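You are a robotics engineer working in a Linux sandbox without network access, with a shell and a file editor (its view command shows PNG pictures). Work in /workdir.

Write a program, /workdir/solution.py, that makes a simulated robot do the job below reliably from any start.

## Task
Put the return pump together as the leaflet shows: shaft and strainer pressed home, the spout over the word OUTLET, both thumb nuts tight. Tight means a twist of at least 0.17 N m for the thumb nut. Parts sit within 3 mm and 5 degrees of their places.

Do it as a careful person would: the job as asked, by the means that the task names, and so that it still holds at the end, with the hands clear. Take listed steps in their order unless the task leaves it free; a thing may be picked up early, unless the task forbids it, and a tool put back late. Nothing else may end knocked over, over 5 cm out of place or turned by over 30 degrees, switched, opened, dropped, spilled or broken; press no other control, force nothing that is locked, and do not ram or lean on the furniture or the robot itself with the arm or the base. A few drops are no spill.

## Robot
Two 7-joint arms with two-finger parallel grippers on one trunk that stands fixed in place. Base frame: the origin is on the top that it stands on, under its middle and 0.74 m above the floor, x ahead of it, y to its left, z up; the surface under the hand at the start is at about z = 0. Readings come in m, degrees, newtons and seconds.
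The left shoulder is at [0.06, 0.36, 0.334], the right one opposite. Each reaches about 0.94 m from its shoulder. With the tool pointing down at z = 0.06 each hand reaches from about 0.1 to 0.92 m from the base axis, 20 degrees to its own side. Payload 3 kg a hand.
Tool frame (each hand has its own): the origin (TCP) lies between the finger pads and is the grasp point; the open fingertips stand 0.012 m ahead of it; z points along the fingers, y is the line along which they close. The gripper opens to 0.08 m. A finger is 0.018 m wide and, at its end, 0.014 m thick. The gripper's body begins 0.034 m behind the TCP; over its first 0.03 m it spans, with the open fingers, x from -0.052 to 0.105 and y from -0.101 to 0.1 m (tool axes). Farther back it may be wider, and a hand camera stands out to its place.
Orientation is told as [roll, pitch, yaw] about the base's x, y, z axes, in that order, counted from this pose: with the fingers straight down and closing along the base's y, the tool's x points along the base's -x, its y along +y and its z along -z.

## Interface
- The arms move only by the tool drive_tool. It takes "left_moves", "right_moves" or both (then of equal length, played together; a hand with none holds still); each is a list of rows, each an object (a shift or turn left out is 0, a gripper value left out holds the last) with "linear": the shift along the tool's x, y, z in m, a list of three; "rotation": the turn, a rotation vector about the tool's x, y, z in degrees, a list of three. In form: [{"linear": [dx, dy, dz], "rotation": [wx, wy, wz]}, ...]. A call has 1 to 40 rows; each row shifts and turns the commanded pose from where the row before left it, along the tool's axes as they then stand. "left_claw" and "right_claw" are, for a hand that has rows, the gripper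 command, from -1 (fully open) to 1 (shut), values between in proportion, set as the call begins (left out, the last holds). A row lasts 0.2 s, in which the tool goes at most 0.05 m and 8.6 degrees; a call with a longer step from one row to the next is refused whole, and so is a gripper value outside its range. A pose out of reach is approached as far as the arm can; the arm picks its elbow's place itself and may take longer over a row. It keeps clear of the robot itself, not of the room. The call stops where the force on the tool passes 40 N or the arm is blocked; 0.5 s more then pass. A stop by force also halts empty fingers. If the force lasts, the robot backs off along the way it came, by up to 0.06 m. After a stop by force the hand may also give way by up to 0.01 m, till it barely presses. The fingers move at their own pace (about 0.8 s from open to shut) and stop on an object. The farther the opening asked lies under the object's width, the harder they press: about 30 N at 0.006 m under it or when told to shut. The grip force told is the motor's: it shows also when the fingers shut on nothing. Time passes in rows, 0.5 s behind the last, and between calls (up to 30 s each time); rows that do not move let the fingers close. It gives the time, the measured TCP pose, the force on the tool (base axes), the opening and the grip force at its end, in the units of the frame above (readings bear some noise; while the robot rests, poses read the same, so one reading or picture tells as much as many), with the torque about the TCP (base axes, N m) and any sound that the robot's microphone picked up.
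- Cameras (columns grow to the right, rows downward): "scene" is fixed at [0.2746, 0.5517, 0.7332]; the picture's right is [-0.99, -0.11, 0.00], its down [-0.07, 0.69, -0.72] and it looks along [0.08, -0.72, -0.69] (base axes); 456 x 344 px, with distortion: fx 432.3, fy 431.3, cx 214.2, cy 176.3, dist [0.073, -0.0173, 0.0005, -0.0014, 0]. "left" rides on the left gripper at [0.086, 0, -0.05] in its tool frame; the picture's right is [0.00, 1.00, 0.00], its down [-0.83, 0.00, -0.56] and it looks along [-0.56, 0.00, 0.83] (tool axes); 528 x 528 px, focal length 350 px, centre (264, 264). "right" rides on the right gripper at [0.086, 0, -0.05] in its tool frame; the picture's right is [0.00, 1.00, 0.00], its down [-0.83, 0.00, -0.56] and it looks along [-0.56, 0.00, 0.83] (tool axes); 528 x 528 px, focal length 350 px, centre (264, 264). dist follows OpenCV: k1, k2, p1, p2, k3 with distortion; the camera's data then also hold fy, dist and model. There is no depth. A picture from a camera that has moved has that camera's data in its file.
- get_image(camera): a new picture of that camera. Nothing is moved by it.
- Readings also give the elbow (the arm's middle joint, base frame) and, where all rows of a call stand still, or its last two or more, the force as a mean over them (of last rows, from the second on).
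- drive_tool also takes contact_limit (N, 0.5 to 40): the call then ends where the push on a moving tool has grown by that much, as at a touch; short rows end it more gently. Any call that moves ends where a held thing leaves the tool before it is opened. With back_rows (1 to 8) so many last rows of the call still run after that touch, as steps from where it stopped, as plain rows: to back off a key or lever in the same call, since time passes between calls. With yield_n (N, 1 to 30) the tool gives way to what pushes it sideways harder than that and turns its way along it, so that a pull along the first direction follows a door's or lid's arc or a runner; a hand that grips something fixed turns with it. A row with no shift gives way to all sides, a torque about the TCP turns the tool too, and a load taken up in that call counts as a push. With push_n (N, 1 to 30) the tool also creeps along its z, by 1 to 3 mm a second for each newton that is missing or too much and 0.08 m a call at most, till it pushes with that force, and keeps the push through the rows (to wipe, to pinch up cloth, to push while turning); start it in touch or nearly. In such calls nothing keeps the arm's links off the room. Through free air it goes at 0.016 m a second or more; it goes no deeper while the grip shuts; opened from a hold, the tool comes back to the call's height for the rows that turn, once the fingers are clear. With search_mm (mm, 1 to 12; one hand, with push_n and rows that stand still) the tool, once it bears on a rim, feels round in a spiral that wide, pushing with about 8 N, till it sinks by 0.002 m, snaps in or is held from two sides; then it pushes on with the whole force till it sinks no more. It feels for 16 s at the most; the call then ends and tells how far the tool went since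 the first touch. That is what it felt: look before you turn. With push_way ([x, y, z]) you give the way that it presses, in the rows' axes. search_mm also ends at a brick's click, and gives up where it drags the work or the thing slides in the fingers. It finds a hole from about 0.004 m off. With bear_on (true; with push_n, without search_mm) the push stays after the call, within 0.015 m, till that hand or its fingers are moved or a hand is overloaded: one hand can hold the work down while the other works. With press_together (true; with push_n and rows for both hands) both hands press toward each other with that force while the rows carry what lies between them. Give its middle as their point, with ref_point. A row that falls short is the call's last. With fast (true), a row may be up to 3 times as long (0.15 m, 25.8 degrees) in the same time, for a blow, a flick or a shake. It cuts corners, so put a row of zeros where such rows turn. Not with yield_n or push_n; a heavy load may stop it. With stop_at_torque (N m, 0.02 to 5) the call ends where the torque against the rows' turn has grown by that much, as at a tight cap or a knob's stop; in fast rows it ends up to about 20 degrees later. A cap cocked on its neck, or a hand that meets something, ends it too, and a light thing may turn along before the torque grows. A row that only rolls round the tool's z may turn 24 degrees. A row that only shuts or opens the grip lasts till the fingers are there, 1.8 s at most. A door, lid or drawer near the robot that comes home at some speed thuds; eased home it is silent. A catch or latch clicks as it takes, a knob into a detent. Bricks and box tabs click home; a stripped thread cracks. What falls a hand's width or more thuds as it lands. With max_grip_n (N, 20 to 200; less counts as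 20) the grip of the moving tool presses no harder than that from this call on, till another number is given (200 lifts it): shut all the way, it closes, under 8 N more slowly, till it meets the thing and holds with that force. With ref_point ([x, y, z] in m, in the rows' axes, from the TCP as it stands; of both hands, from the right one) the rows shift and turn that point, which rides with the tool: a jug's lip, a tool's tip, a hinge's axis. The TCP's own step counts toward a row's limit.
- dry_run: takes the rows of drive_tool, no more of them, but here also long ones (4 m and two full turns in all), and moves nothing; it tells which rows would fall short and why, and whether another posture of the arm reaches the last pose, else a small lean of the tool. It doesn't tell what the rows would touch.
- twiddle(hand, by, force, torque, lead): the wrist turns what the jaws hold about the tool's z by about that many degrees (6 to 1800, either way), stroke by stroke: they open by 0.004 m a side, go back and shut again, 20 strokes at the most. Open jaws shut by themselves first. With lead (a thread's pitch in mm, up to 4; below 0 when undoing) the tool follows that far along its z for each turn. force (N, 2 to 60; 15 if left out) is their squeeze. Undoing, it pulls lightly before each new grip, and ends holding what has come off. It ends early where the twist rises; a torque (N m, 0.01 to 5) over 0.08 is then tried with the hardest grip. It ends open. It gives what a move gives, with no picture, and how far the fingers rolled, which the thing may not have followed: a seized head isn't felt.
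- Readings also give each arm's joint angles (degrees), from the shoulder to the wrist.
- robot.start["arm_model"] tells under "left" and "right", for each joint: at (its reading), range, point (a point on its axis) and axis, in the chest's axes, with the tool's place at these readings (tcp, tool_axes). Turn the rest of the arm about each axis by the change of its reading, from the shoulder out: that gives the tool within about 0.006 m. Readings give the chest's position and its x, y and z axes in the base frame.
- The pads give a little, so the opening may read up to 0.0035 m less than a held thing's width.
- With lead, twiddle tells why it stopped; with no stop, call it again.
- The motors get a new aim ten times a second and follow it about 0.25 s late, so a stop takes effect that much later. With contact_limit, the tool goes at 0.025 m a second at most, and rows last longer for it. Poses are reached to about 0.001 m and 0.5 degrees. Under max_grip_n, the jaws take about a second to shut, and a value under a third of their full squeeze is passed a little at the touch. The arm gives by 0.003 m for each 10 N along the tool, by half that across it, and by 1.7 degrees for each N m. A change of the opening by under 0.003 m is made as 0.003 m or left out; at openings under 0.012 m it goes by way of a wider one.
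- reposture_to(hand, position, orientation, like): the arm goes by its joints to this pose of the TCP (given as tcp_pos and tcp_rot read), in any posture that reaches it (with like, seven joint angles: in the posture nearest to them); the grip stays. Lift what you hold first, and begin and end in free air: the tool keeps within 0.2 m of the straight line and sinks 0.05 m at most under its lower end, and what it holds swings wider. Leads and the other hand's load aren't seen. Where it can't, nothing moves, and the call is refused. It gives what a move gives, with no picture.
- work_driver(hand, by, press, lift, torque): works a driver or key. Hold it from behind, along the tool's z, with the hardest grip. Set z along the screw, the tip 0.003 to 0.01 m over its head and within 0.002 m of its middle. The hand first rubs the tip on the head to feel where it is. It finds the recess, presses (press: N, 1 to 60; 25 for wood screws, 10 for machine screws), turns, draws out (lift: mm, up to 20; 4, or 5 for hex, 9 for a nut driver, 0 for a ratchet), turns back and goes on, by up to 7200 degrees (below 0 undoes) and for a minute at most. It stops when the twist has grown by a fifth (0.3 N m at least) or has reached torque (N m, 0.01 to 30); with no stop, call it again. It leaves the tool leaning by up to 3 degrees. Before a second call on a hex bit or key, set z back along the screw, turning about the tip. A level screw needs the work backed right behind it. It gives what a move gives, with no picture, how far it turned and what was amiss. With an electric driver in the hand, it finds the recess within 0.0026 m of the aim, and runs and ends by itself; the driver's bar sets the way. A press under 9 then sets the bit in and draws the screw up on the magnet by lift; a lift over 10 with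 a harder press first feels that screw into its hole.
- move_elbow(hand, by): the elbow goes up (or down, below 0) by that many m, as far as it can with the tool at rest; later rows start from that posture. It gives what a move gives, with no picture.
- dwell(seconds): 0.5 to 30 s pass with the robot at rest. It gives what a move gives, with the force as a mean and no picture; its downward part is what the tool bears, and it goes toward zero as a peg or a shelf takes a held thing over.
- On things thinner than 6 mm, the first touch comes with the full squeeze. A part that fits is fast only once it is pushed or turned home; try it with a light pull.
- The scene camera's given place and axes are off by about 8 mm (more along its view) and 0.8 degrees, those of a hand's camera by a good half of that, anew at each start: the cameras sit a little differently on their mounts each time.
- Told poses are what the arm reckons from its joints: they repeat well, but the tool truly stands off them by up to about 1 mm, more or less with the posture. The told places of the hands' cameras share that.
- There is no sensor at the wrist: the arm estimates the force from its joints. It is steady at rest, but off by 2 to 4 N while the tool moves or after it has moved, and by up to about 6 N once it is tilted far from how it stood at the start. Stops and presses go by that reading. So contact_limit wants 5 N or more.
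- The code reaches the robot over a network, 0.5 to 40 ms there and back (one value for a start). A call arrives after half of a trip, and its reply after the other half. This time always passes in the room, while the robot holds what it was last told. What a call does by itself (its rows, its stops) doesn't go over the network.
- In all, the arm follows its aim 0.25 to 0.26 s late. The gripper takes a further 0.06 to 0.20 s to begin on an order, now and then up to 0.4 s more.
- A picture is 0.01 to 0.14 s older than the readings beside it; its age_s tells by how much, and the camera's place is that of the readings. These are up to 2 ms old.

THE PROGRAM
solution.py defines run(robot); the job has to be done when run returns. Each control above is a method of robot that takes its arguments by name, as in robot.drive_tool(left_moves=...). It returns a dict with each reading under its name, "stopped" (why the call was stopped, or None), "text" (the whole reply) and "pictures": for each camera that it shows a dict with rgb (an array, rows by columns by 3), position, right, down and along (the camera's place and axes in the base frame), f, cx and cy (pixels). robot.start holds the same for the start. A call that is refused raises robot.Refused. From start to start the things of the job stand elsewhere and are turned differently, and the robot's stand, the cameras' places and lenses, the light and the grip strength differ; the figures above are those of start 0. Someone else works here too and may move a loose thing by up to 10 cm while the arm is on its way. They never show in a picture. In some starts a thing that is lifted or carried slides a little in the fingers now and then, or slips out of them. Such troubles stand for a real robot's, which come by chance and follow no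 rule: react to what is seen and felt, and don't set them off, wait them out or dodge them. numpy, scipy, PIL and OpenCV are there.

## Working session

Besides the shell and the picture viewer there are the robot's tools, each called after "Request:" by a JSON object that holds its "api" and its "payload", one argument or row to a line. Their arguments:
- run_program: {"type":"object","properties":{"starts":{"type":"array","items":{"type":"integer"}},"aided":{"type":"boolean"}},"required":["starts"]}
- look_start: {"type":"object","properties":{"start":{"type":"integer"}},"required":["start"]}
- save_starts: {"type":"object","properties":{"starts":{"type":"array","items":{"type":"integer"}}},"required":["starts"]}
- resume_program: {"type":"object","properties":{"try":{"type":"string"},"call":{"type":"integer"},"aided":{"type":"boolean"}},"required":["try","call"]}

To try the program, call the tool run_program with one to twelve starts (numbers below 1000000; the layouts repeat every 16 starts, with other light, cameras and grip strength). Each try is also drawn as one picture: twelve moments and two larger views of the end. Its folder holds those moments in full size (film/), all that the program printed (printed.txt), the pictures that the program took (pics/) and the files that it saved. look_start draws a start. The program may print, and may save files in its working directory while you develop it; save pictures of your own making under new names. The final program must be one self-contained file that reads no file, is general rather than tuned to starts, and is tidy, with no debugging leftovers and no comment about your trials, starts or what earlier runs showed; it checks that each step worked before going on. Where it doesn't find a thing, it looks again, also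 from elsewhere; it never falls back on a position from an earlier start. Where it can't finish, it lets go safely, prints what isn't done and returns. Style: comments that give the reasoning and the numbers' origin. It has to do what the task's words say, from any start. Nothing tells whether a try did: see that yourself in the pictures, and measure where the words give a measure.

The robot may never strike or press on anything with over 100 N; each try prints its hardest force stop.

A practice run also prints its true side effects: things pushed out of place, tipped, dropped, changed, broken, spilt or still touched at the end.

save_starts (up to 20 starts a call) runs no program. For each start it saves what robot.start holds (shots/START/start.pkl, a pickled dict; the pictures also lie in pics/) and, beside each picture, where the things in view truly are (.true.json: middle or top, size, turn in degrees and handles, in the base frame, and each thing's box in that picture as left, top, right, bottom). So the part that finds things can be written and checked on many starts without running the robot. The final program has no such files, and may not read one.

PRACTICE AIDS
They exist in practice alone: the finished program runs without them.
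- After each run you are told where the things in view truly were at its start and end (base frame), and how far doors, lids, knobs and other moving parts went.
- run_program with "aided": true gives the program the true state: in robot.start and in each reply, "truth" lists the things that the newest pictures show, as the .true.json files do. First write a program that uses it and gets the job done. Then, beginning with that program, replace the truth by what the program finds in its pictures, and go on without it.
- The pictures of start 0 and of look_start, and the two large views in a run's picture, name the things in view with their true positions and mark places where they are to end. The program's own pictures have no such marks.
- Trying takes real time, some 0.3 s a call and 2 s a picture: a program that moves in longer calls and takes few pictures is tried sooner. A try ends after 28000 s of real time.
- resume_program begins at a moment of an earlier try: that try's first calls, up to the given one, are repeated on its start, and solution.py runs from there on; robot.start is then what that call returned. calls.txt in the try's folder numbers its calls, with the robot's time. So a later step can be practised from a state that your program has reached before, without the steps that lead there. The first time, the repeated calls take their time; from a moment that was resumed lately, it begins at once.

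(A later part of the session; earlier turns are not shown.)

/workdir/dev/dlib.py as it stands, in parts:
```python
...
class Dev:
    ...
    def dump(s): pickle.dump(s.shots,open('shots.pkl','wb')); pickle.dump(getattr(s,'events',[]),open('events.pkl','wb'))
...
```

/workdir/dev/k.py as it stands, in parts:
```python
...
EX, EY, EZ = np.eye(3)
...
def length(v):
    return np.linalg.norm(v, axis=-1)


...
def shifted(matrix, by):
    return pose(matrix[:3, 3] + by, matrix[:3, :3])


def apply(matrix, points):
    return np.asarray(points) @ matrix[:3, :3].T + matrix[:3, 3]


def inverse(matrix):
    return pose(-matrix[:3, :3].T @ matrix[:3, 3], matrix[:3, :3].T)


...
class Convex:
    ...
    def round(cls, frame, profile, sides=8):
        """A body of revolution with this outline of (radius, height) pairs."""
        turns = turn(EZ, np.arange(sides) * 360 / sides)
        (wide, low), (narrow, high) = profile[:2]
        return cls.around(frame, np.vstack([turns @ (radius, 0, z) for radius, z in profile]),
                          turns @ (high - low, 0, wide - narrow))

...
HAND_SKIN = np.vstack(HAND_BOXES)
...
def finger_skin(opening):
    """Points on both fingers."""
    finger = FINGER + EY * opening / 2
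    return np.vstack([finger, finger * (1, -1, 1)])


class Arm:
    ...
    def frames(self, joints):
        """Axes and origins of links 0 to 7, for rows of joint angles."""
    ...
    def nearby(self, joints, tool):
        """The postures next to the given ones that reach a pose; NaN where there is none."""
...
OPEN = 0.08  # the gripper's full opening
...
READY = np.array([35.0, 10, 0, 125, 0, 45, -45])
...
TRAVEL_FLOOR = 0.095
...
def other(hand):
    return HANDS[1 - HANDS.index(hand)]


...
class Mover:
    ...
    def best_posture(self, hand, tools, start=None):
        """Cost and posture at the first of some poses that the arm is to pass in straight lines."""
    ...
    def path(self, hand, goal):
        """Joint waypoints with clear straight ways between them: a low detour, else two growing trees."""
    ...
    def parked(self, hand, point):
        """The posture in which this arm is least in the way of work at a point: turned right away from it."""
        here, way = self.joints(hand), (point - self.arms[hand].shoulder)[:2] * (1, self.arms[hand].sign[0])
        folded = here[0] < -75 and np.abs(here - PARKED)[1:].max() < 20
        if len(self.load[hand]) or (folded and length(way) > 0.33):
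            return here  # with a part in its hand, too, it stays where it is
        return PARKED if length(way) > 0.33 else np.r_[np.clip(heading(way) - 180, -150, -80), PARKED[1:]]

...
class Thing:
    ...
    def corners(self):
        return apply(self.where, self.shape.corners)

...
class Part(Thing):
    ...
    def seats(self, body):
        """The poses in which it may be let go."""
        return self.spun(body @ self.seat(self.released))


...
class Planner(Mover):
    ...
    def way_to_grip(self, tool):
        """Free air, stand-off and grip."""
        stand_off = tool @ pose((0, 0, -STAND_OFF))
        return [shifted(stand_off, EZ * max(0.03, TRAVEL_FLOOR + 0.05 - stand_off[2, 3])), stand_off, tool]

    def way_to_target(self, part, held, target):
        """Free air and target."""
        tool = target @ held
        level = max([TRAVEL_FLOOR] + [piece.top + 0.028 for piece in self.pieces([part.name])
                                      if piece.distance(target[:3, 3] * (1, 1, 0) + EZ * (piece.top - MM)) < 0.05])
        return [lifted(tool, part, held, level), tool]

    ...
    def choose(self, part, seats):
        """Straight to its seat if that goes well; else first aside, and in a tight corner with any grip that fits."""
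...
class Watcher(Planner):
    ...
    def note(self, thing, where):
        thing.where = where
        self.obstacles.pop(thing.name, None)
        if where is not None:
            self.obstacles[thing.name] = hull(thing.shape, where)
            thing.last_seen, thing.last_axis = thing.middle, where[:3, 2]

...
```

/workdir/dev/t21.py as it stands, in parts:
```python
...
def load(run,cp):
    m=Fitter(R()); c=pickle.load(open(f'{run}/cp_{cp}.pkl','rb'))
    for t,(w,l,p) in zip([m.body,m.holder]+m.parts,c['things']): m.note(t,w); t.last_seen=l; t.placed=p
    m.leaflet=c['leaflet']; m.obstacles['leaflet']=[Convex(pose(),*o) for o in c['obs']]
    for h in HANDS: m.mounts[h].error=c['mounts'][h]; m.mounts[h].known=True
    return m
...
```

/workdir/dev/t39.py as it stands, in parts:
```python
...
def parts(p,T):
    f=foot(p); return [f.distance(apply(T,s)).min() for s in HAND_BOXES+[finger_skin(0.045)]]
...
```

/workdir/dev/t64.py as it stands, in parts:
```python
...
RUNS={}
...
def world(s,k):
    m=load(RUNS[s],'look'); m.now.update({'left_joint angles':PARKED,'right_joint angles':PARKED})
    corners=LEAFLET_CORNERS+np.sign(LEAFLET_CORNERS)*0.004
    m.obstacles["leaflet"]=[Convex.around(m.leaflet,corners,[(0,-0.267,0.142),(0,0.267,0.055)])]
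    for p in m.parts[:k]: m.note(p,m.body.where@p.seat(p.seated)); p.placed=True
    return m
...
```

View /workdir/pics/m.png

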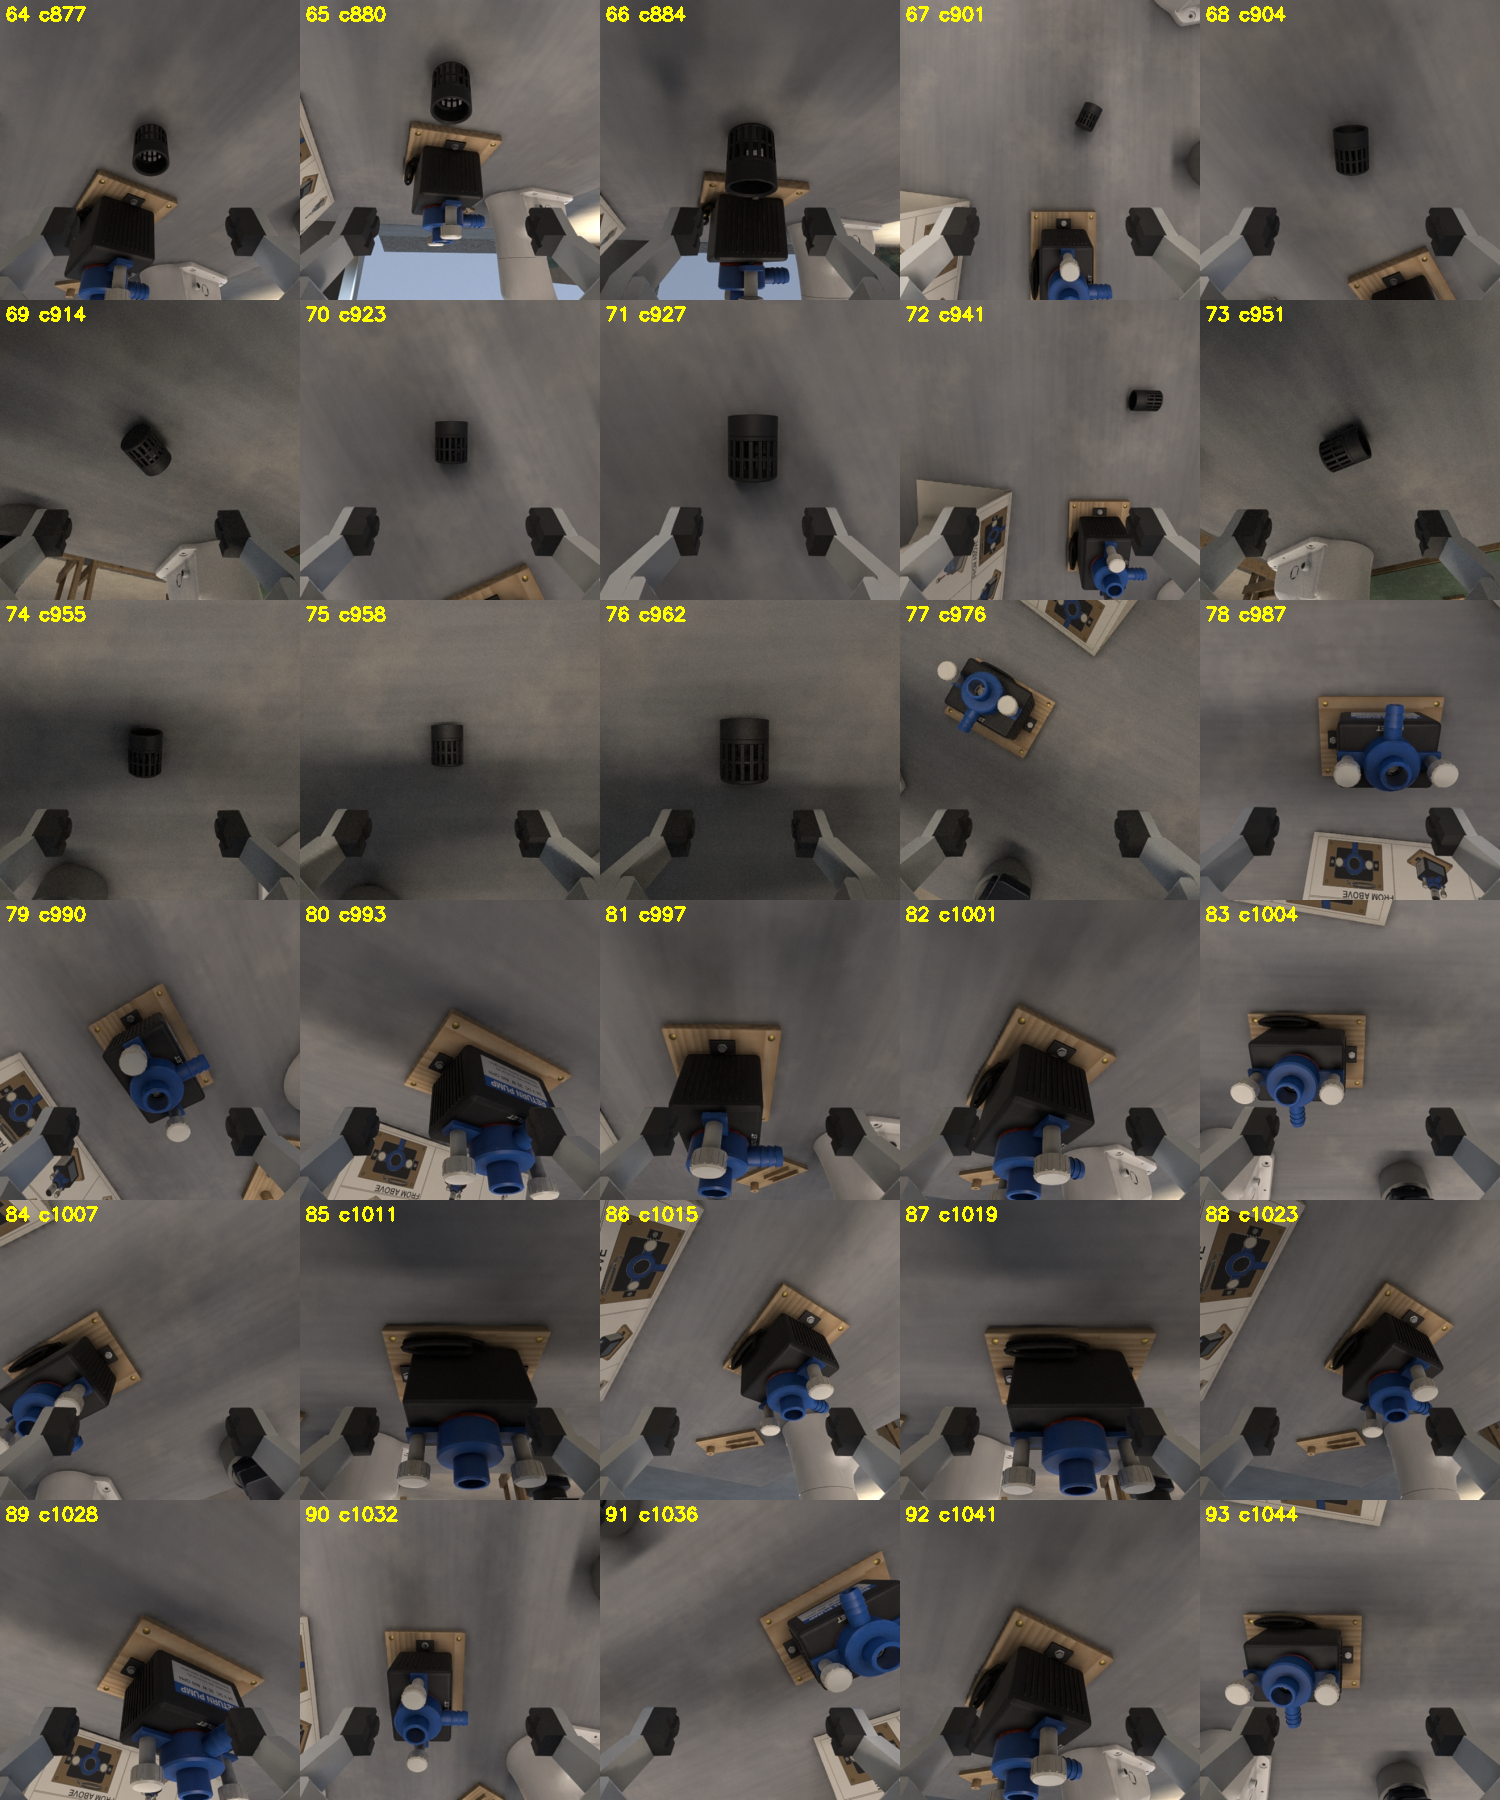

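```bash
cd /workdir && cat dev/dlib.py | cut -c1-220 && cat dev/t21.py | cut -c1-200 && cat src/j_fit.py
```

```text
# ---- dev wrappers
import pickle,time,os,traceback
np.set_printoptions(suppress=True,linewidth=190,precision=4)
def mmv(v): return (np.asarray(v)*1000).round(1)
class Dev:
    n=0; true=(); tag=''
    def log(s,*a):
        with open('log.txt','a') as f: print(s.n,round(s.now['time']),*a,file=f)
    def call(s,control,**a):
        try: r=super().call(control,**a)
        except Trouble as e: s.log('REFUSED',control,str(e)[:150]); raise
        s.n+=1
        if 'truth' in r and control=='get_image': s.true=r['truth']
        if control=='drive_tool':
            h='left' if 'left_moves' in a else 'right'
            if r['stopped'] or 'heard' in r or 'push_n' in a or s.tag: s.log('   ','!' if r['stopped'] or 'heard' in r else '',s.tag,h,mmv(s.tool(h)[:3,3]),'F',s.now.get(h+'_mean force') if h+'_mean force' in r else ('in
            if 'out of reach' in r['text']: s.log('   ! OOR',s.joints(h),[l[:200] for l in r['text'].split('\n') if 'reach' in l])
        elif control=='dry_run' and 'fall short' in r['text']: s.log('   dry',r['text'][26:200])
        elif control=='reposture_to' and r['stopped']: s.log('   repost',r['stopped'])
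        return r
    def picture(s,hand):
        v=super().picture(hand); s.shots=getattr(s,'shots',[])
        s.shots.append((hand,s.now['pictures'][hand],{k:x for k,x in s.now.items() if k not in('pictures','arm_model','text')},s.n)); return v
    def dump(s): pickle.dump(s.shots,open('shots.pkl','wb')); pickle.dump(getattr(s,'events',[]),open('events.pkl','wb'))
    def event(s,*a): s.events=getattr(s,"events",[])+[(s.n,len(getattr(s,"shots",[])))+copy.deepcopy(a)]
    def vs(s,part,where):
        c=apply(where,part.shape.middle)
        T=[t for t in s.true if part.name.split()[-1] in t['name']]
        if not T: return f'est {mmv(c)} no truth'
        t=min(T,key=lambda t:length(c-t['centre']))
        return f"est {mmv(c)} tilt {angle_between(where[:3,2],EZ):.1f} | true-est {mmv(t['centre']-c)} tilt {t['tilt']} z {t['foot_top_z']}"
    def choose(s,part,seat):
        p=super().choose(part,seat); s.log('PLAN',part.name,mmv(part.middle),p and (round(p.cost,1),p.hand,'tilt',round(angle_between(p.held[:3,2],-EZ)),'camera up' if (p.target@p.held)[2,0]>0 else 'camera down','w',roun
    def refit(s,part,where,views):
        w,sc=super().refit(part,where,views); s.log('  refit',part.name,round(sc,2),s.vs(part,w),'shot',len(s.shots)-1); s.event('refit',part.name,where,w); return w,sc
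    def spot(s,part,views,lo,hi):
        r=super().spot(part,views,lo,hi); s.log('  spot',part.name,r and s.vs(part,part.where)); return r
    def seen_in_hand(s,part,plan,views):
        w,sc=super().seen_in_hand(part,plan,views); prior=s.tool(plan.hand)@inverse(plan.held); R=s.tool(plan.hand)[:3,:3]
        s.log('  inhand',len(views),round(sc,2),s.vs(part,w),'moved(tool)',mmv((w-prior)[:3,3]@R),(rotvec(w[:3,:3]@prior[:3,:3].T)@R).round(1),'pump',mmv((s.pump-s.body.where)[:3,3]),'shot',len(s.shots)-1)
        s.event('inhand',part.name,prior,w,len(views),s.pump); return w,sc
    def take(s,part,plan):
        try: return super().take(part,plan)
        finally: s.log('  TAKE gap',s.gap(plan.hand))
    def fingers(s,hand,opening,**o):
        r=super().fingers(hand,opening,**o)
        if opening==0 and not s.tag: s.log('  shut',hand,s.gap(hand),mmv(s.tool(hand)[:3,3]))
        return r
    def nuts_true(s): return [(t['centre'][2],t['tilt'],t.get('yaw')) for t in s.true if 'nut' in t['name'] or 'cover' in t['name']]
    def run_down(s,nut):
        s.tag='run'
        try: return super().run_down(nut)
        except Trouble as e: s.log('TROUBLE',nut.name,e); raise
        finally: s.tag=''; s.log('RUNDOWN',nut.name,s.nuts_true()); s.checkpoint(f'{s.parts.index(nut)}d')
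    def tighten(s,nut):
        s.tag='run'
        try: return super().tighten(nut)
        except Trouble as e: s.log('TROUBLE',nut.name,e); raise
        finally:
            s.tag=''
            if s.true: s.picture(s.hand_used)
            s.log('TIGHTEN',nut.name,s.nuts_true()); s.checkpoint(f't{len(s.tight)}')
    def felt_stroke(s,hand):
        t=super().felt_stroke(hand); s.hand_used=hand; s.log('  stroke',hand,'med',round(t,2)); return t
    def look_round(s):
        super().look_round(); s.checkpoint('look')
    def fit_part(s,part):
        super().fit_part(part); s.checkpoint(str(s.parts.index(part)))
    def seen_on_pump(s,part,views,guess,spread):
        w,sc=super().seen_on_pump(part,views,guess,spread); s.log('  onpump',part.name,len(views),round(sc,2),mmv((w-guess)[:3,3]),s.vs(part,s.body.where@w),'shot',len(s.shots)-1); s.event('onpump',part.name,guess,w); re
    def inspect(s,part,where,eye):
        s.log('  suspect',s.vs(part,where),'shot',len(s.shots)-1); r=super().inspect(part,where,eye); s.log('  INSPECT',part.name,round(r[0],2),s.vs(part,r[1]),'shot',len(s.shots)-1); return r
    def enter(s,part,plan,aside):
        s.tag='enter'
        try: r=super().enter(part,plan,aside)
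        finally: s.tag=''
        s.log('  ENTER',s.level(plan)<part.entered+12*MM*(part is s.ring),'aside',mmv(aside[:2]),'F',(s.force(plan.hand)-r).round(1),'level',mmv(s.level(plan)),'off',mmv((s.tool(plan.hand)-s.over_seat(part,plan,s.level(p
    def press(s,part,plan,free,friction=0.0):
        s.tag='press'
        try: r=super().press(part,plan,free,friction)
        finally: s.tag=''
        s.log('  PRESS',r,'level',mmv(s.level(plan))); return r
    def next_step(s,part):
        try: return super().next_step(part)
        except Trouble as e: s.log('TROUBLE',part.name,e,[f.name for f in traceback.extract_tb(e.__traceback__)][2:]); raise
    def recover(s,part):
        try: return super().recover(part)
        except Trouble as e: s.log('TROUBLE(rec)',part.name,e,[f.name for f in traceback.extract_tb(e.__traceback__)][2:]); raise
    def travel(s,hand,goal):
        try: return super().travel(hand,goal)
        except Trouble as e:
            s.log('  TRAVELFAIL',hand,e,'goal',np.round(goal),'L',s.joints('left'),'R',s.joints('right')); s.event('travelfail',hand,goal,s.joints('left'),s.joints('right'),s.load); raise
    def leg(s,hand,joints,halve=2):
        a=s.joints(hand)
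        try: return super().leg(hand,joints,halve)
        finally:
            if np.abs(s.joints(hand)-joints).max()>12: s.log('  LEG',hand,halve,'from',a.round(),'to',joints.round(),'got',s.joints(hand).round(),'other',s.joints(other(hand)).round())
    def checkpoint(s,name):
        s.log('CHECKPOINT',name,'cpu',round(time.process_time()))
        pickle.dump(dict(things=[(t.where,t.last_seen,getattr(t,'placed',0)) for t in [s.body,s.holder]+s.parts],leaflet=s.leaflet,obs=[(p.normals,p.offsets,p.top) for p in s.obstacles['leaflet']],mounts={h:s.mounts[h].e
    def restore(s,f):
        c=pickle.load(open(f,'rb')); s.shots=[]
        for t,(w,l,p) in zip([s.body,s.holder]+s.parts,c['things']): s.note(t,w); t.last_seen=l; t.placed=p
        s.leaflet=c['leaflet']; s.obstacles['leaflet']=[Convex(pose(),*o) for o in c['obs']]
        for h in HANDS: s.mounts[h].error=c['mounts'][h]; s.mounts[h].known=True
class Resumed:
    def __init__(s,robot): s.r=robot; s.start={**pickle.load(open('/workdir/shots/0/start.pkl','rb')),**robot.start}
    def __getattr__(s,k): return getattr(s.r,k)
class D(Dev,Assembler): pass
from util import *
import sys
class R:
    start=ST; Refused=Exception
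def load(run,cp):
    m=Fitter(R()); c=pickle.load(open(f'{run}/cp_{cp}.pkl','rb'))
    for t,(w,l,p) in zip([m.body,m.holder]+m.parts,c['things']): m.note(t,w); t.last_seen=l; t.placed=p
    m.leaflet=c['leaflet']; m.obstacles['leaflet']=[Convex(pose(),*o) for o in c['obs']]
    for h in HANDS: m.mounts[h].error=c['mounts'][h]; m.mounts[h].known=True
    return m
def view(m,s):
    m.now.update(s[2]); m.call=lambda *a,**k:{'pictures':{s[0]:s[1]}}
    v=m.picture(s[0]); v.raw=s[1]['rgb']; return v
def vs(s,part,where):
    c=apply(where,part.shape.middle); T=[t for t in s[2]['truth'] if part.name.split()[-1] in t['name']]
    if not T: return 'no truth'
    t=min(T,key=lambda t:length(c-t['centre']))
    return f"err {((t['centre']-c)*1000).round(1)} tilt {angle_between(where[:3,2],EZ):.1f}/{t['tilt']}"
NAMES=[p.name for p in pump_parts()]
if __name__=='__main__':
  ims=[]
  for run in sys.argv[1:]:
    S=pickle.load(open(run+'/shots.pkl','rb')); E=pickle.load(open(run+'/events.pkl','rb'))
    for e in E:
        if e[2]!='inhand': continue
        n,ns,_,name,prior,w,nv,pump=e[:8]; k=NAMES.index(name)
        m=load(run,'look' if k==0 else str(k-1)); part=m.parts[k]; m.pump=pump
        views=[view(m,s) for s in S[ns-nv:ns]]; hand=S[ns-nv][0]
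        if nv>1:
            body=m.seen_body(views[1:],[apply(prior,part.shape.corners)]); views[1].told=pump@inverse(body)@views[1].told
        plan=Plan(0,hand,inverse(prior)@m.tool(hand))
        out=f'{run[-6:]} {ns} {name[:12]} prior {vs(S[ns-1],part,prior)}'
        for c in range(1,nv+1):
            t=time.time(); w,sc=m.seen_in_hand(part,plan,views[:c]); out+=f' | {sc:.2f} {vs(S[ns-1],part,w)}'
        print(out,f'{time.time()-t:.1f}s')
        sh=part.shape.among(m.assembly(),inverse(w)@pump,False)
        ims+=[draw(v,[(sh,w)],300) for v in views]
  mont(ims[:24],6,'../pics/m.png')
# ------------------------------------------------------------------ fitting a part to the pump
FIRM = 32.0  # N; push fits take up to 25 N, and the robot stops at 40 N
SIDEWAYS_GIVE = 0.15 * MM  # per N, as the arm itself gives across the tool


class Fitter(Carrier):
    def __init__(self, robot):
        super().__init__(robot)
        self.pump = None  # the body's pose, as the working hand's camera has it

    def over_seat(self, part, plan, level):
        """The tool pose that has the held part on its seat's axis, with its lower end at a level."""
        spin = self.body.where[:3, :3].T @ plan.target[:3, :3]
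        return self.pump @ part.seat(level) @ pose(axes=spin) @ plan.held

    def level(self, plan):
        return (inverse(self.pump) @ self.tool(plan.hand) @ inverse(plan.held))[2, 3]

    def seen_in_hand(self, part, plan, views):
        """Between flat pads a part can only slide along them and swing about their closing line."""
        tool = self.tool(plan.hand)
        shape = part.shape.among(self.assembly(), plan.held @ inverse(tool) @ self.pump, by_tone=False)
        slides = grid((-0.012, -0.012), (0.012, 0.012), MM).reshape(-1, 3)[:, [0, 2, 1]] @ tool[:3, :3].T
        swing_step = np.degrees(1.5 * MM / length(part.shape.corners - plan.held[:3, 3]).max())
        swings = np.arange(-round(22 / swing_step), round(22 / swing_step) + 1) * swing_step
        guesses = [tool @ pose(axes=turn(EY, swing)) @ inverse(plan.held) for swing in swings]
        small = [view.coarse(max(1, int(0.9 * MM / view.pixel_size(tool[:3, 3])))) for view in views]
        masks = [view.free(within=length(view.eye[:3, 3] - tool[:3, 3]) + 0.02) for view in small]
        scores = np.array([match(shape, guess, small, masks, slides)[0] for guess in guesses])
        # It most likely lies as it was taken, so a change has to show clearly.
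        scores -= 6 * length(slides) + np.abs(swings[:, None]) / 300
        swing, slide = np.unravel_index(scores.argmax(), scores.shape)
        guesses = [tool @ inverse(plan.held), shifted(guesses[swing], slides[slide])]
        spread = [1.5 * MM, 0.5 * MM, 1.5 * MM, 0.7, 2, 0.7]
        if part is self.cover:
            # It is held by its round intake, which may also roll between the pads.
            guesses += [guess @ pose(axes=turn(EZ, roll)) for guess in guesses for roll in (-10, -5, 5, 10)]
            spread[3] = spread[5] = 2
        if part is self.ring:
            # So may the ring's round wall, which tips the far side up or down.
            across = plan.held[:3, 1]
            wall = across * (across @ plan.held[:3, 3])
            guesses += [guess @ pose(wall, turn(np.cross(EZ, across), roll)) @ pose(-wall)
                        for guess in guesses for roll in (-24, -16, -8, 8, 16, 24)]
            spread = [2.5 * MM, 1 * MM, 2.5 * MM, 4, 4, 4]
        kept, *others = [rated_fit(shape, guess, views, spread, axes=tool[:3, :3]) for guess in guesses]
        moved = plainest(others)
        return moved if moved[1] > kept[1] + 0.06 else kept

    def side_view(self, part, plan):
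        """A hand's own camera sees a swing about its closing line end on; the other one can see it from the side."""
        where, across = self.tool(plan.hand) @ inverse(plan.held), heading(self.tool(plan.hand)[:3, 1])
        azimuths = [across + side + skew for side in (0, 180) for skew in (-50, -35, -15, 15, 35, 50)]
        for distance in (0.22, 0.28, 0.35):
            directions = [way for way in itertools.product(azimuths, (15, 30)) if self.in_sight(where[:3, 3], *way)]
            view = self.look(where[:3, 3], distance, directions, [other(plan.hand)])
            if view:
                self.make_way(plan.hand, where[:3, 3])
                body = self.seen_body([view], [apply(where, part.shape.corners)])
                view.told = self.pump @ inverse(body) @ view.told
                return [view]
        return []

    def take_aim(self, part, plan, from_aside):
        """Part and pump are seen in the same pictures, so that the errors of arm and camera drop out."""
        hand = plan.hand
        views = [self.picture(hand)]
        self.check_hold(plan)
        self.pump = self.seen_body(views, [apply(self.tool(hand) @ inverse(plan.held), part.shape.corners)])
        where, score = self.seen_in_hand(part, plan, views)
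        # In one picture alone a part that has swung looks much like one that has slid, the thin shaft most of all.
        shift, swing = apart(where @ plan.held, self.tool(hand))
        doubtful = part is self.shaft or shift > 3 * MM or swing > 4
        if from_aside or doubtful or score < PLAIN:
            views += self.side_view(part, plan)
            where, score = self.seen_in_hand(part, plan, views)
        if score > 0.4 and (len(views) > 1 or from_aside or not doubtful):
            plan.held = inverse(where) @ self.tool(hand)
        if self.hand_room(self.over_seat(part, plan, part.released), self.gap(hand) + 0.006, [part.name]) < -MM:
            plan.troubles += 2
            raise Trouble("it has slid too far in the fingers")

    def feel_down(self, part, plan, level, aside=0.0):
        """Lower a part towards a level, until it touches something."""
        self.line(plan.hand, shifted(self.over_seat(part, plan, level), aside),
                  step=1.5 * MM, contact_limit=TOUCH, rest=3)

    def raise_to(self, plan, level):
        if self.level(plan) < level - MM:
            self.glide(plan.hand, shifted(self.tool(plan.hand), EZ * (level - self.level(plan))), step=3 * MM)

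    def enter(self, part, plan, aside):
        """Lower a part this far beside its aim until it is in or stands on a rim; gives the force reading before."""
        hand, above = plan.hand, part.meets + 4 * MM
        self.raise_to(plan, above)
        self.line(hand, shifted(self.over_seat(part, plan, self.level(plan)), aside), step=3 * MM, contact_limit=TOUCH)
        self.feel_down(part, plan, above, aside)
        free = self.force(hand)
        if self.level(plan) < above + 2 * MM:
            # Friction in its joints keeps the arm up to 1 mm beside the commanded way; that is steered against.
            drift = (self.tool(hand) - self.commanded(hand))[:3, 3] * (1, 1, 0)
            self.line(hand, shifted(self.commanded(hand), -drift))
            self.feel_down(part, plan, part.entered - 2 * MM * (part is not self.ring), aside - drift)
            if part is not self.ring:
                # The impeller rubs on the shaft from the start.
                self.push(plan, free, part.entered, lambda _: 26 if part is self.impeller else TOUCH)
        return free

    def gauge(self, nut, plan):
        """A nut goes only 2 mm onto its stud unturned, too little to go by a picture: its rim feels the stud's top."""
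        self.enter(nut, plan, self.tool(plan.hand)[:3, 1] * (3.5 * MM, 3.5 * MM, 0))
        if nut.meets - 2.3 * MM < self.level(plan) < nut.meets + 4 * MM:
            self.pump = shifted(self.pump, EZ * (self.level(plan) - nut.meets))

    def feel_in(self, part, plan, tries):
        """Try the aim, then the likeliest places round it; gives the force reading in free air once the part is in."""
        hand, places = plan.hand, grid((-4 * MM,) * 2, (4 * MM,) * 2, 0.25 * MM).reshape(-1, 3)
        sight = unit((self.tool(hand) @ CAMERA_ON_TOOL)[:3, 2] * (1, 1, 0))
        doubt = length(places) - 0.3 * np.abs(places @ sight)  # a picture tells least along its line of sight
        for _ in range(tries):
            aside = places[doubt.argmin()]
            free = self.enter(part, plan, aside)
            # The ring is let go above the impeller, a little higher if the finger inside it touches that first.
            if self.level(plan) < part.entered + 12 * MM * (part is self.ring):
                return free
            # The chamfers catch a part from about 1 mm off, and just beyond that they push it towards the hole.
            touched = (self.tool(hand) - self.over_seat(part, plan, self.level(plan)))[:3, 3] * (1, 1, 0)
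            doubt[(length(places - touched) < 1.4 * MM) | (length(places - aside) < 0.6 * MM)] = np.inf
            nudge = (self.force(hand) - free) * (1, 1, 0)
            doubt -= 0.15 * places @ nudge / max(length(nudge), 4)
        return None

    def push(self, plan, free, level, limit):
        """Push down in strides, giving way sideways, to a level, a snap or a force that depends on the friction."""
        hand, snaps, friction = plan.hand, self.sounds.count("snap"), 0.0
        for _ in range(60):
            force, left = self.force(hand) - free, self.level(plan) - level
            if left > 6 * MM:
                friction = force[2]
            if left < 0 or force[2] > min(FIRM, limit(friction)):
                return
            if self.sounds.count("snap") > snaps and limit(friction) >= FIRM:
                return
            sideways = force * (1, 1, 0)
            give = unit(sideways) * np.clip(length(sideways) - 2, 0, 6) * SIDEWAYS_GIVE
            # The arm gives by 1 mm for every 4 to 5 N, so a stride that meets a stop adds that much force.
            stride = np.clip(min(left - 8 * MM, (38 - force[2]) / 5 * MM), MM, 5 * MM)
            self.line(hand, shifted(self.commanded(hand), give - EZ * stride), step=MM, rest=3)

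    def press(self, part, plan, free, friction=0.0):
        """Bring a part that has entered right home: until it snaps in, or the force rises over its friction."""
        if part.snaps:
            self.push(plan, free, part.seated - 6 * MM, lambda _: FIRM)
            return self.sounds[-1:] == ["snap"]
        if part in self.nuts:
            # One that meets nothing has gone down beside its stud, and would fall if it were let go.
            self.push(plan, free, part.released - 3 * MM, lambda _: TOUCH + 2)
            return abs(self.level(plan) - part.released - 0.3 * MM) < 2 * MM
        # The impeller stops just short of the floor of its well: forced against that, it unseats the shaft.
        level = part.released - 2 * MM * (part is not self.impeller)
        self.push(plan, free, level, lambda rubbing: max(rubbing, friction) + 5)
        return self.level(plan) < part.released + 2 * MM

    def mount(self, part, plan):
        """Put the part in the hand on its seat and let go; False if it is on, but still has to be pressed home."""
        hand, hover = plan.hand, max(part.meets, COLLAR_TOP * MM) + 12 * MM
        self.carry(part, plan)
        self.pump = self.body.where
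        self.line(hand, self.over_seat(part, plan, hover), step=4 * MM, contact_limit=TOUCH)
        for from_aside, tries in ((False, 3), (True, 7)):
            self.take_aim(part, plan, from_aside)
            if part in self.nuts:
                self.gauge(part, plan)
            free = self.feel_in(part, plan, 1 if part is self.ring else tries)
            home = free is not None and (part is self.ring or self.press(part, plan, free))
            if free is not None and not home and part is self.shaft and part.has_fallen:
                # Its ends look alike, but only one of them catches.
                self.raise_to(plan, hover)
                plan.held, plan.is_relay = end_for_end(SHAFT, pose()) @ plan.held, True
                raise Trouble("it does not snap in, and is to be turned end for end")
            # Pulled off again, the impeller would take the shaft with it.
            if home or (free is not None and (part.snaps or part is self.impeller)):
                self.let_go(part, plan)
                return home
            self.raise_to(plan, hover)
        self.setbacks.append((hand, plan.target @ plan.held))
        raise Trouble("it does not go onto its seat")

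    def confirm(self, part, hand, level, play=2.5 * MM):
        """See that a part sits on its seat, at most this play above a level; in doubt, from two more sides."""
        guess, views = part.seat(level), [self.picture(hand)]
        spread = [1.5 * MM, 1.5 * MM, 2 * MM, 2, 2, 2 * (not part.is_round)]
        for azimuths in (range(0, 180, 30), range(180, 360, 30), None):
            where, score = self.seen_on_pump(part, views, guess, spread)
            shift = length(apply(where, part.shape.middle) - apply(guess, part.shape.middle))
            straight = angle_between(where[:3, 2], EZ) < 5
            if score > SEATED and shift < 2.5 * MM and where[2, 3] < level + play and straight:
                part.placed = True
                return self.note(part, self.body.where @ guess)
            if azimuths:
                view = self.look(apply(self.body.where @ guess, part.shape.corners[-1] * EZ), 0.17,
                                 itertools.product(azimuths, (40, 55)))
                views += [view] if view else []
        self.note(part, None)
        raise Trouble("it does not show on its seat")

    def next_step(self, part):
        """Do whatever brings a part nearer to its seat from where it is now."""
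        level = part.released if part in self.nuts else part.seated
        if self.carried and self.carried.is_relay:
            self.set_down(part, self.carried)
        elif self.carried:
            hand = self.carried.hand
            if self.mount(part, self.carried):
                # Rubbing on the shaft, the impeller may have slid up in the fingers and stopped short.
                self.confirm(part, hand, level, 1.5 * MM if part is self.impeller else 2.5 * MM)
            else:
                self.spot_on_seat(part, [self.picture(hand)])
        elif part.where is None:
            self.find(part)
        elif self.is_started(part):
            hand = self.push_home(part)
            if part.snaps and self.sounds[-1:] != ["snap"]:
                raise Trouble("it does not snap in")
            self.confirm(part, hand, level)
        else:
            plan = self.reach(part)
            if plan:
                self.take(part, plan)

    def push_home(self, part):
        """Press on top of a part that stands on its seat, with the fingertips; gives the hand."""
        top = part.shape.corners[:, 2].max() - MM * (part is self.impeller)  # its disc is felt 1 mm under its hub
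        plans = [Plan(0, hand, grip(top + TIPS[0, 2], 0, spin)) for hand in HANDS for spin in range(0, 360, 45)]
        ways = [[shifted(part.where @ plan.held, EZ * STAND_OFF), self.body.where @ part.seat(part.seated) @ plan.held]
                for plan in plans]
        plan, way = min(zip(plans, ways), key=lambda pair: self.best_posture(pair[0].hand, pair[1])[0])
        hand, plan.target = plan.hand, part.where
        self.go(hand, way)
        if part.snaps or part is self.impeller:
            # On the impeller the fingers bear on its upper disc, and leave room for its hub between them.
            self.glide(hand, way[0], opening=0.0 if part.snaps else 0.022)
            self.pump = self.seen_body([self.picture(hand)])
            self.feel_down(part, plan, self.level(plan) - STAND_OFF + 5 * MM)
            free = self.force(hand)
            self.feel_down(part, plan, part.seated)
            self.press(part, plan, free, friction=FIRM)  # the way left is too short to measure the friction
            self.glide(hand, way[0], step=0.01)
        self.fingers(hand, OPEN)
        return hand

    def fit_part(self, part):
        troubles, shaken, self.sounds = 0, False, []
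        for _ in range(40):
            try:
                if shaken:
                    self.recover(part)
                shaken = False
                self.next_step(part)
            except Trouble as trouble:
                print(f"{part.name}: {trouble}")
                troubles, shaken = troubles + 1, True
            if part.placed or troubles > 10:
                break
        if not part.placed:
            raise Trouble(f"the {part.name} could not be fitted")
```

```bash
cd /workdir && cat src/b_arm.py | sed -n 30,136p; ls runs/074_start140 | head -30; grep -n -i "left the tool" runs/07[34]*/log.txt | cut -c1-170 | head -30
```

```text
    points = np.array(list(itertools.product(*ticks)))
    return points[(np.isclose(points, low) | np.isclose(points, high)).any(1)]


# The gripper's body, the lump on its back and its camera, in the tool's frame.
HAND_BOXES = [box_skin((-0.022, -0.102, -0.1), (0.022, 0.102, -0.034), 0.018),
              box_skin((-0.052, -0.02, -0.1), (0.03, 0.02, -0.036), 0.018),
              box_skin((0.072, -0.016, -0.075), (0.108, 0.016, -0.036), 0.018)]
HAND_SKIN = np.vstack(HAND_BOXES)
# A finger is 18 mm wide, 14 mm thick at its tip and 26 mm at its root.
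FINGER = np.vstack([box_skin((-0.009, 0, -0.012), (0.009, 0.014, 0.012), 0.004),
                    box_skin((-0.011, 0.002, -0.034), (0.011, 0.026, -0.022), 0.012)])


def finger_skin(opening):
    """Points on both fingers."""
    finger = FINGER + EY * opening / 2
    return np.vstack([finger, finger * (1, -1, 1)])


class Arm:
    """Forward and inverse kinematics of one arm, in the joint angles that the robot tells."""

    def __init__(self, hand, start):
        model = start["arm_model"][hand]
        self.shoulder = np.array(model["point"][0]) + start["chest position"]
        self.low, self.high = np.array(model["range"]).T
        mirror = np.sign(model["axis"][0][2])  # the left arm is the right one's mirror image
        self.sign = np.array([mirror, 1, mirror, 1, mirror, 1, mirror])
        self.centres = BALL_CENTRE * (1, mirror, 1)

    def frames(self, joints):
        """Axes and origins of links 0 to 7, for rows of joint angles."""
        q = np.atleast_2d(joints) * self.sign
        axes = [np.broadcast_to(np.eye(3), (len(q), 3, 3))]
        for k in range(7):
            axes.append(axes[-1] @ turn(EY if k % 2 else EZ, q[:, k]))
        shoulder = np.broadcast_to(self.shoulder, (len(q), 3))
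        elbow = shoulder + axes[3] @ (ELBOW_OFFSET, 0, UPPER_ARM)
        wrist = elbow + axes[4] @ (-ELBOW_OFFSET, 0, FOREARM)
        tcp = wrist + axes[6] @ (-WRIST_OFFSET, 0, WRIST_TO_TCP)
        return np.stack(axes, 1), np.stack([shoulder] * 3 + [elbow] * 2 + [wrist] * 2 + [tcp], 1)

    def tool(self, joints):
        axes, origins = self.frames(joints)
        return pose(origins[0, 7], axes[0, 7])

    def balls(self, joints):
        axes, origins = self.frames(joints)
        return origins[:, BALL_LINK] + np.einsum("nbij,bj->nbi", axes[:, BALL_LINK], self.centres)

    def slack(self, joints):
        """How far each posture is from its nearest joint stop."""
        return np.minimum(joints - self.low, self.high - joints).min(-1)

    def postures(self, tool, step=4.0):
        """Postures that reach a pose: with the last joint fixed, the others follow in closed form."""
        q7 = np.arange(self.low[6], self.high[6], step) * self.sign[6]
        axes6 = tool[:3, :3] @ turn(EZ, -q7)
        to_shoulder = self.shoulder - (tool[:3, 3] - axes6 @ (-WRIST_OFFSET, 0, WRIST_TO_TCP))
        upper, fore = np.hypot(UPPER_ARM, ELBOW_OFFSET), np.hypot(FOREARM, ELBOW_OFFSET)
        straight = np.arctan2(ELBOW_OFFSET, UPPER_ARM) + np.arctan2(ELBOW_OFFSET, FOREARM)
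        found = []
        with np.errstate(invalid="ignore"):
            # The distance from wrist to shoulder sets the elbow's bend.
            cosine = (length(to_shoulder) ** 2 - upper ** 2 - fore ** 2) / (2 * upper * fore)
            q4 = np.degrees(straight + np.arccos(cosine))
            v4 = -turn(EY, -q4) @ (ELBOW_OFFSET, 0, UPPER_ARM) - (-ELBOW_OFFSET, 0, FOREARM)
            v6 = np.einsum("nji,nj->ni", axes6, to_shoulder)
            # That same line, seen from links 4 and 6, sets the two joints between them.
            spread = np.arccos(v4[:, 2] / np.hypot(v6[:, 0], v6[:, 2]))
            for wrist_side in (1, -1):
                q6 = np.degrees(np.arctan2(-v6[:, 0], v6[:, 2]) + wrist_side * spread)
                v5 = np.einsum("nij,nj->ni", turn(EY, q6), v6)
                q5 = np.degrees(np.arctan2(0, v4[:, 0]) - np.arctan2(v5[:, 1], v5[:, 0]))
                axes3 = axes6 @ turn(EY, -q6) @ turn(EZ, -q5) @ turn(EY, -q4)
                for side in (1, -1):
                    q1 = np.degrees(np.arctan2(side * axes3[:, 1, 2], side * axes3[:, 0, 2]))
                    q2 = side * np.degrees(np.arccos(np.clip(axes3[:, 2, 2], -1, 1)))
                    q3 = np.degrees(np.arctan2(side * axes3[:, 2, 1], -side * axes3[:, 2, 0]))
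                    found.append(np.c_[q1, q2, q3, q4, q5, q6, q7])
        joints = np.vstack(found) * self.sign
        joints = joints[np.isfinite(joints).all(1)]
        joints = self.low + (joints - self.low) % 360
        return joints[self.slack(joints) > 0]

    def jacobian(self, joints):
        axes, origins = self.frames(joints)
        about = np.stack([axes[:, k + 1, :, 1 if k % 2 else 2] for k in range(7)], 1) * self.sign[:, None]
        through = origins[:, [0, 0, 0, 4, 5, 5, 7]]
        return np.concatenate([np.cross(about, origins[:, 7:] - through), about], 2).transpose(0, 2, 1)

    def nearby(self, joints, tool):
        """The postures next to the given ones that reach a pose; NaN where there is none."""
        joints = np.atleast_2d(joints).astype(float)
        for _ in range(6):
            axes, origins = self.frames(joints)
            twist = np.radians(rotvec(tool[:3, :3] @ axes[:, 7].transpose(0, 2, 1)))
            miss = np.c_[tool[:3, 3] - origins[:, 7], twist]
            jacobian = self.jacobian(joints)
            square = jacobian @ jacobian.transpose(0, 2, 1) + 1e-5 * np.eye(6)
            step = jacobian.transpose(0, 2, 1) @ np.linalg.solve(square, miss[..., None])
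            joints = joints + np.clip(np.degrees(step[..., 0]), -20, 20)
        joints[length(miss) > 0.002] = np.nan
        return joints


calls.txt
cp_0.pkl
cp_1.pkl
cp_2.pkl
cp_3.pkl
cp_4.pkl
cp_4d.pkl
cp_5.pkl
cp_5d.pkl
cp_6.pkl
cp_look.pkl
cp_t0.pkl
cp_t1.pkl
cp_t2.pkl
events.pkl
film
film.png
log.txt
pics
printed.txt
shots.pkl
solution.py
runs/073_start123/log.txt:90:248 435     !  left [  46.5 -151.4   89.2] F ('inst', [0.1, -0.4, 0.2]) T -0.15 gap 0.0 stopped in row 5 (left hand): the held thing left the
runs/073_start123/log.txt:92:248 435 TROUBLE cover the left hand did not arrive: stopped in row 5 (left hand): the held thing left the tool; the commanded pose is now the
runs/073_start123/log.txt:129:371 647     !  right [221.   34.6 121.7] F ('inst', [-1.1, 2.8, -1.0]) T -0.14 gap 0.0 stopped in row 3 (right hand): the held thing left th
runs/073_start123/log.txt:131:371 647   TRAVELFAIL right the right hand did not arrive: stopped in row 3 (right hand): the held thing left the tool; the commanded pose is
runs/073_start123/log.txt:132:371 647 TROUBLE first thumb nut the right hand did not arrive: stopped in row 3 (right hand): the held thing left the tool; the commanded po
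runs/073_start125/log.txt:124:329 554     !  left [223.1  -6.4 136.3] F ('inst', [0.5, 0.1, 0.7]) T -0.03 gap 0.0 stopped in row 3 (left hand): the held thing left the to
runs/073_start125/log.txt:126:329 554   TRAVELFAIL left the left hand did not arrive: stopped in row 3 (left hand): the held thing left the tool; the commanded pose is no
runs/073_start125/log.txt:127:329 554 TROUBLE first thumb nut the left hand did not arrive: stopped in row 3 (left hand): the held thing left the tool; the commanded pose
runs/073_start125/log.txt:137:369 644     !  right [324.4  -0.1  78.6] F ('inst', [1.3, -0.4, 1.2]) T 0.04 gap 0.0 stopped in row 4 (right hand): the held thing left the 
runs/073_start125/log.txt:138:369 644 TROUBLE first thumb nut the right hand did not arrive: stopped in row 4 (right hand): the held thing left the tool; the commanded po
runs/073_start125/log.txt:156:426 733     !  left [295.1   0.2 116.1] F ('inst', [0.8, -0.9, -0.1]) T 0.34 gap 0.0 stopped in row 3 (left hand): the held thing left the t
runs/073_start125/log.txt:158:426 733   TRAVELFAIL left the left hand did not arrive: stopped in row 3 (left hand): the held thing left the tool; the commanded pose is no
runs/073_start125/log.txt:159:426 733 TROUBLE first thumb nut the left hand did not arrive: stopped in row 3 (left hand): the held thing left the tool; the commanded pose
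runs/073_start125/log.txt:564:942 1488     !  right [297.7  -1.4 149.2] F ('inst', [1.2, -0.4, 0.7]) T 0.06 gap 0.0 stopped in row 6 (right hand): the held thing left the
runs/073_start125/log.txt:565:942 1488   TRAVELFAIL right the right hand did not arrive: stopped in row 6 (right hand): the held thing left the tool; the commanded pose i
runs/073_start125/log.txt:566:942 1488 TROUBLE strainer the right hand did not arrive: stopped in row 6 (right hand): the held thing left the tool; the commanded pose is 
runs/073_start129/log.txt:228:468 754     !  left [ 317.  -345.2  117.2] F ('inst', [3.2, 0.6, 2.4]) T -0.02 gap 0.0 stopped in row 5 (left hand): the held thing left the
runs/073_start129/log.txt:229:468 754   TRAVELFAIL left the left hand did not arrive: stopped in row 5 (left hand): the held thing left the tool; the commanded pose is no
runs/073_start129/log.txt:230:468 754 TROUBLE second thumb nut the left hand did not arrive: stopped in row 5 (left hand): the held thing left the tool; the commanded pos
runs/073_start129/log.txt:547:840 1242     !  left [ 215.5 -220.2  113.1] F ('inst', [2.6, 1.5, 1.3]) T -0.12 gap 0.0 stopped in row 9 (left hand): the held thing left th
runs/073_start129/log.txt:549:840 1242 TROUBLE strainer the left hand did not arrive: stopped in row 9 (left hand): the held thing left the tool; the commanded pose is no
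runs/074_start135/log.txt:82:222 369     !  right [379.1 341.5 107. ] F ('inst', [0.3, -1.6, -1.6]) T -0.07 gap 0.0 stopped in row 7 (right hand): the held thing left the
runs/074_start135/log.txt:84:222 369 TROUBLE seal ring the right hand did not arrive: stopped in row 7 (right hand): the held thing left the tool; the commanded pose is n
runs/074_start135/log.txt:540:858 1347     !  left [293.1 -57.4 113. ] F ('inst', [-0.1, -0.3, 0.2]) T -0.11 gap 0.0181 stopped in row 9 (left hand): the held thing left 
runs/074_start135/log.txt:542:858 1347 TROUBLE strainer the left hand did not arrive: stopped in row 9 (left hand): the held thing left the tool; the commanded pose is no
runs/074_start136/log.txt:531:790 1174     !  left [ 348.4 -129.1  118.3] F ('inst', [0.5, 1.3, -1.2]) T 0.05 gap 0.0 stopped in row 9 (left hand): the held thing left th
runs/074_start136/log.txt:533:790 1174 TROUBLE strainer the left hand did not arrive: stopped in row 9 (left hand): the held thing left the tool; the commanded pose is no
```

```bash
cd /workdir/dev && cat build.sh d.sh x5.py | cut -c1-200 && cat > t71.py <<'E'
# length and height of the carries that the planner chooses, over the 16 layouts
from t64 import *
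def setq(m,h,q): m.now[h+'_joint angles']=np.array(q)
def carry(m,p,pl):
    h=pl.hand; arm=m.arms[h]; way=m.way_to_grip(p.where@pl.held)
    setq(m,other(h),m.parked(other(h),way[-1][:3,3])); setq(m,h,READY)
    q=m.best_posture(h,way)[1]
    tool=way[-1]; m.load[h]=apply(inverse(pl.held),p.shape.corners[::3]); m.note(p,None)
    low=apply(tool,np.vstack([finger_skin(OPEN),HAND_SKIN,m.load[h]]))[:,2].min()
    q=arm.nearby(arm.nearby(arm.nearby(q,way[1]),tool),shifted(tool,EZ*(TRAVEL_FLOOR-low)))[0]
    if np.isnan(q).any(): return None
    setq(m,h,q); w2=m.way_to_target(p,pl.held,pl.target)
    setq(m,other(h),m.parked(other(h),w2[-1][:3,3]))
    g=m.best_posture(h,w2)[1]
    if g is None: return None
    try: cs=[q]+m.path(h,g)
    except Trouble: return None
    Q=np.vstack([np.linspace(a,b,20) for a,b in zip(cs,cs[1:])]); P=arm.frames(Q)[1][:,7]
    return length(np.diff(P,axis=0)).sum(),length(P[0]-P[-1]),P[:,2].max(),P[:,0].min(),np.abs(np.diff(cs,axis=0)).max(1).sum(),len(cs)-1
if __name__=='__main__':
    half=int(sys.argv[1]); rows=[]
    for s in sorted(RUNS)[half::2]:
        for k in range(7):
            m=world(s,k); p=m.parts[k]
            if p.where is None: continue
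            t=time.time(); pl=m.choose(p,p.seats(m.body.where)); t=time.time()-t
            r=pl and carry(m,p,pl)
            rows.append((s,k,pl and pl.hand,pl and pl.cost,pl and pl.is_relay,r,t))
    pickle.dump(rows,open(f'carry_{sys.argv[2]}{half}.pkl','wb'))
E
cat > t72.py <<'E'
import pickle,sys,numpy as np
rows=sum([pickle.load(open(f'carry_{sys.argv[1]}{h}.pkl','rb')) for h in (0,1)],[])
ok=[r for r in rows if r[5]]; A=np.array([r[5] for r in ok])
print(len(rows),'failed',[(r[0],r[1]) for r in rows if not r[5]],'relays',sum(bool(r[4]) for r in rows),'time',round(sum(r[6] for r in rows)),'cost',np.mean([r[3] for r in ok]).round(2))
for n,c in zip(('len','direct','top','minx','joint','legs'),A.T): print(n,c.mean().round(3),np.percentile(c,[10,50,75,90,97,100]).round(2))
for r in sorted(ok,key=lambda r:-r[5][0]-2*r[5][2])[:14]: print(r[0],r[1],r[2],round(r[3],1),r[4],np.round(r[5],2))
E
(timeout 550 python t71.py 0 a & timeout 550 python t71.py 1 a; wait); python t72.py a
```

```text
cd /workdir; cat src/[a-y]_*.py > dev/k.py; cat src/*.py > solution.py
cd /workdir; cat src/[a-y]_*.py > dev/k.py; cat src/*.py dev/dlib.py dev/$1.py > solution.py; python -c "import solution"
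def run(robot):
    m=D(robot)
    for work in (m.assemble,m.stand_back):
        try: work()
        except Exception as e: m.log(traceback.format_exc()); print('FAILED',repr(e))
    m.log('END',m.left_undone(),'cpu',round(time.process_time())); print(m.left_undone() or 'done'); m.dump()
numpy/linalg/_linalg.py:2431: RuntimeWarning: invalid value encountered in det
  r = _umath_linalg.det(a, signature=signature)
Traceback (most recent call last):
  File "/workdir/dev/t71.py", line 27, in <module>
    r=pl and carry(m,p,pl)
             ~~~~~^^^^^^^^
  File "/workdir/dev/t71.py", line 10, in carry
    q=arm.nearby(arm.nearby(arm.nearby(q,way[1]),tool),shifted(tool,EZ*(TRAVEL_FLOOR-low)))[0]
                 ~~~~~~~~~~^^^^^^^^^^^^^^^^^^^^^^^^^^^
  File "/workdir/dev/k.py", line 253, in nearby
    twist = np.radians(rotvec(tool[:3, :3] @ axes[:, 7].transpose(0, 2, 1)))
                       ~~~~~~^^^^^^^^^^^^^^^^^^^^^^^^^^^^^^^^^^^^^^^^^^^^^^
  File "/workdir/dev/k.py", line 66, in rotvec
    return Rotation.from_matrix(axes).as_rotvec(degrees=True)
           ~~~~~~~~~~~~~~~~~~~~^^^^^^
  File "scipy/spatial/transform/_rotation.pyx", line 1159, in scipy.spatial.transform._rotation.Rotation.from_matrix
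numpy.linalg.LinAlgError: SVD did not converge
Traceback (most recent call last):
  File "/workdir/dev/t72.py", line 2, in <module>
    rows=sum([pickle.load(open(f'carry_{sys.argv[1]}{h}.pkl','rb')) for h in (0,1)],[])
                          ~~~~^^^^^^^^^^^^^^^^^^^^^^^^^^^^^^^^^^^^
FileNotFoundError: [Errno 2] No such file or directory: 'carry_a1.pkl'
```

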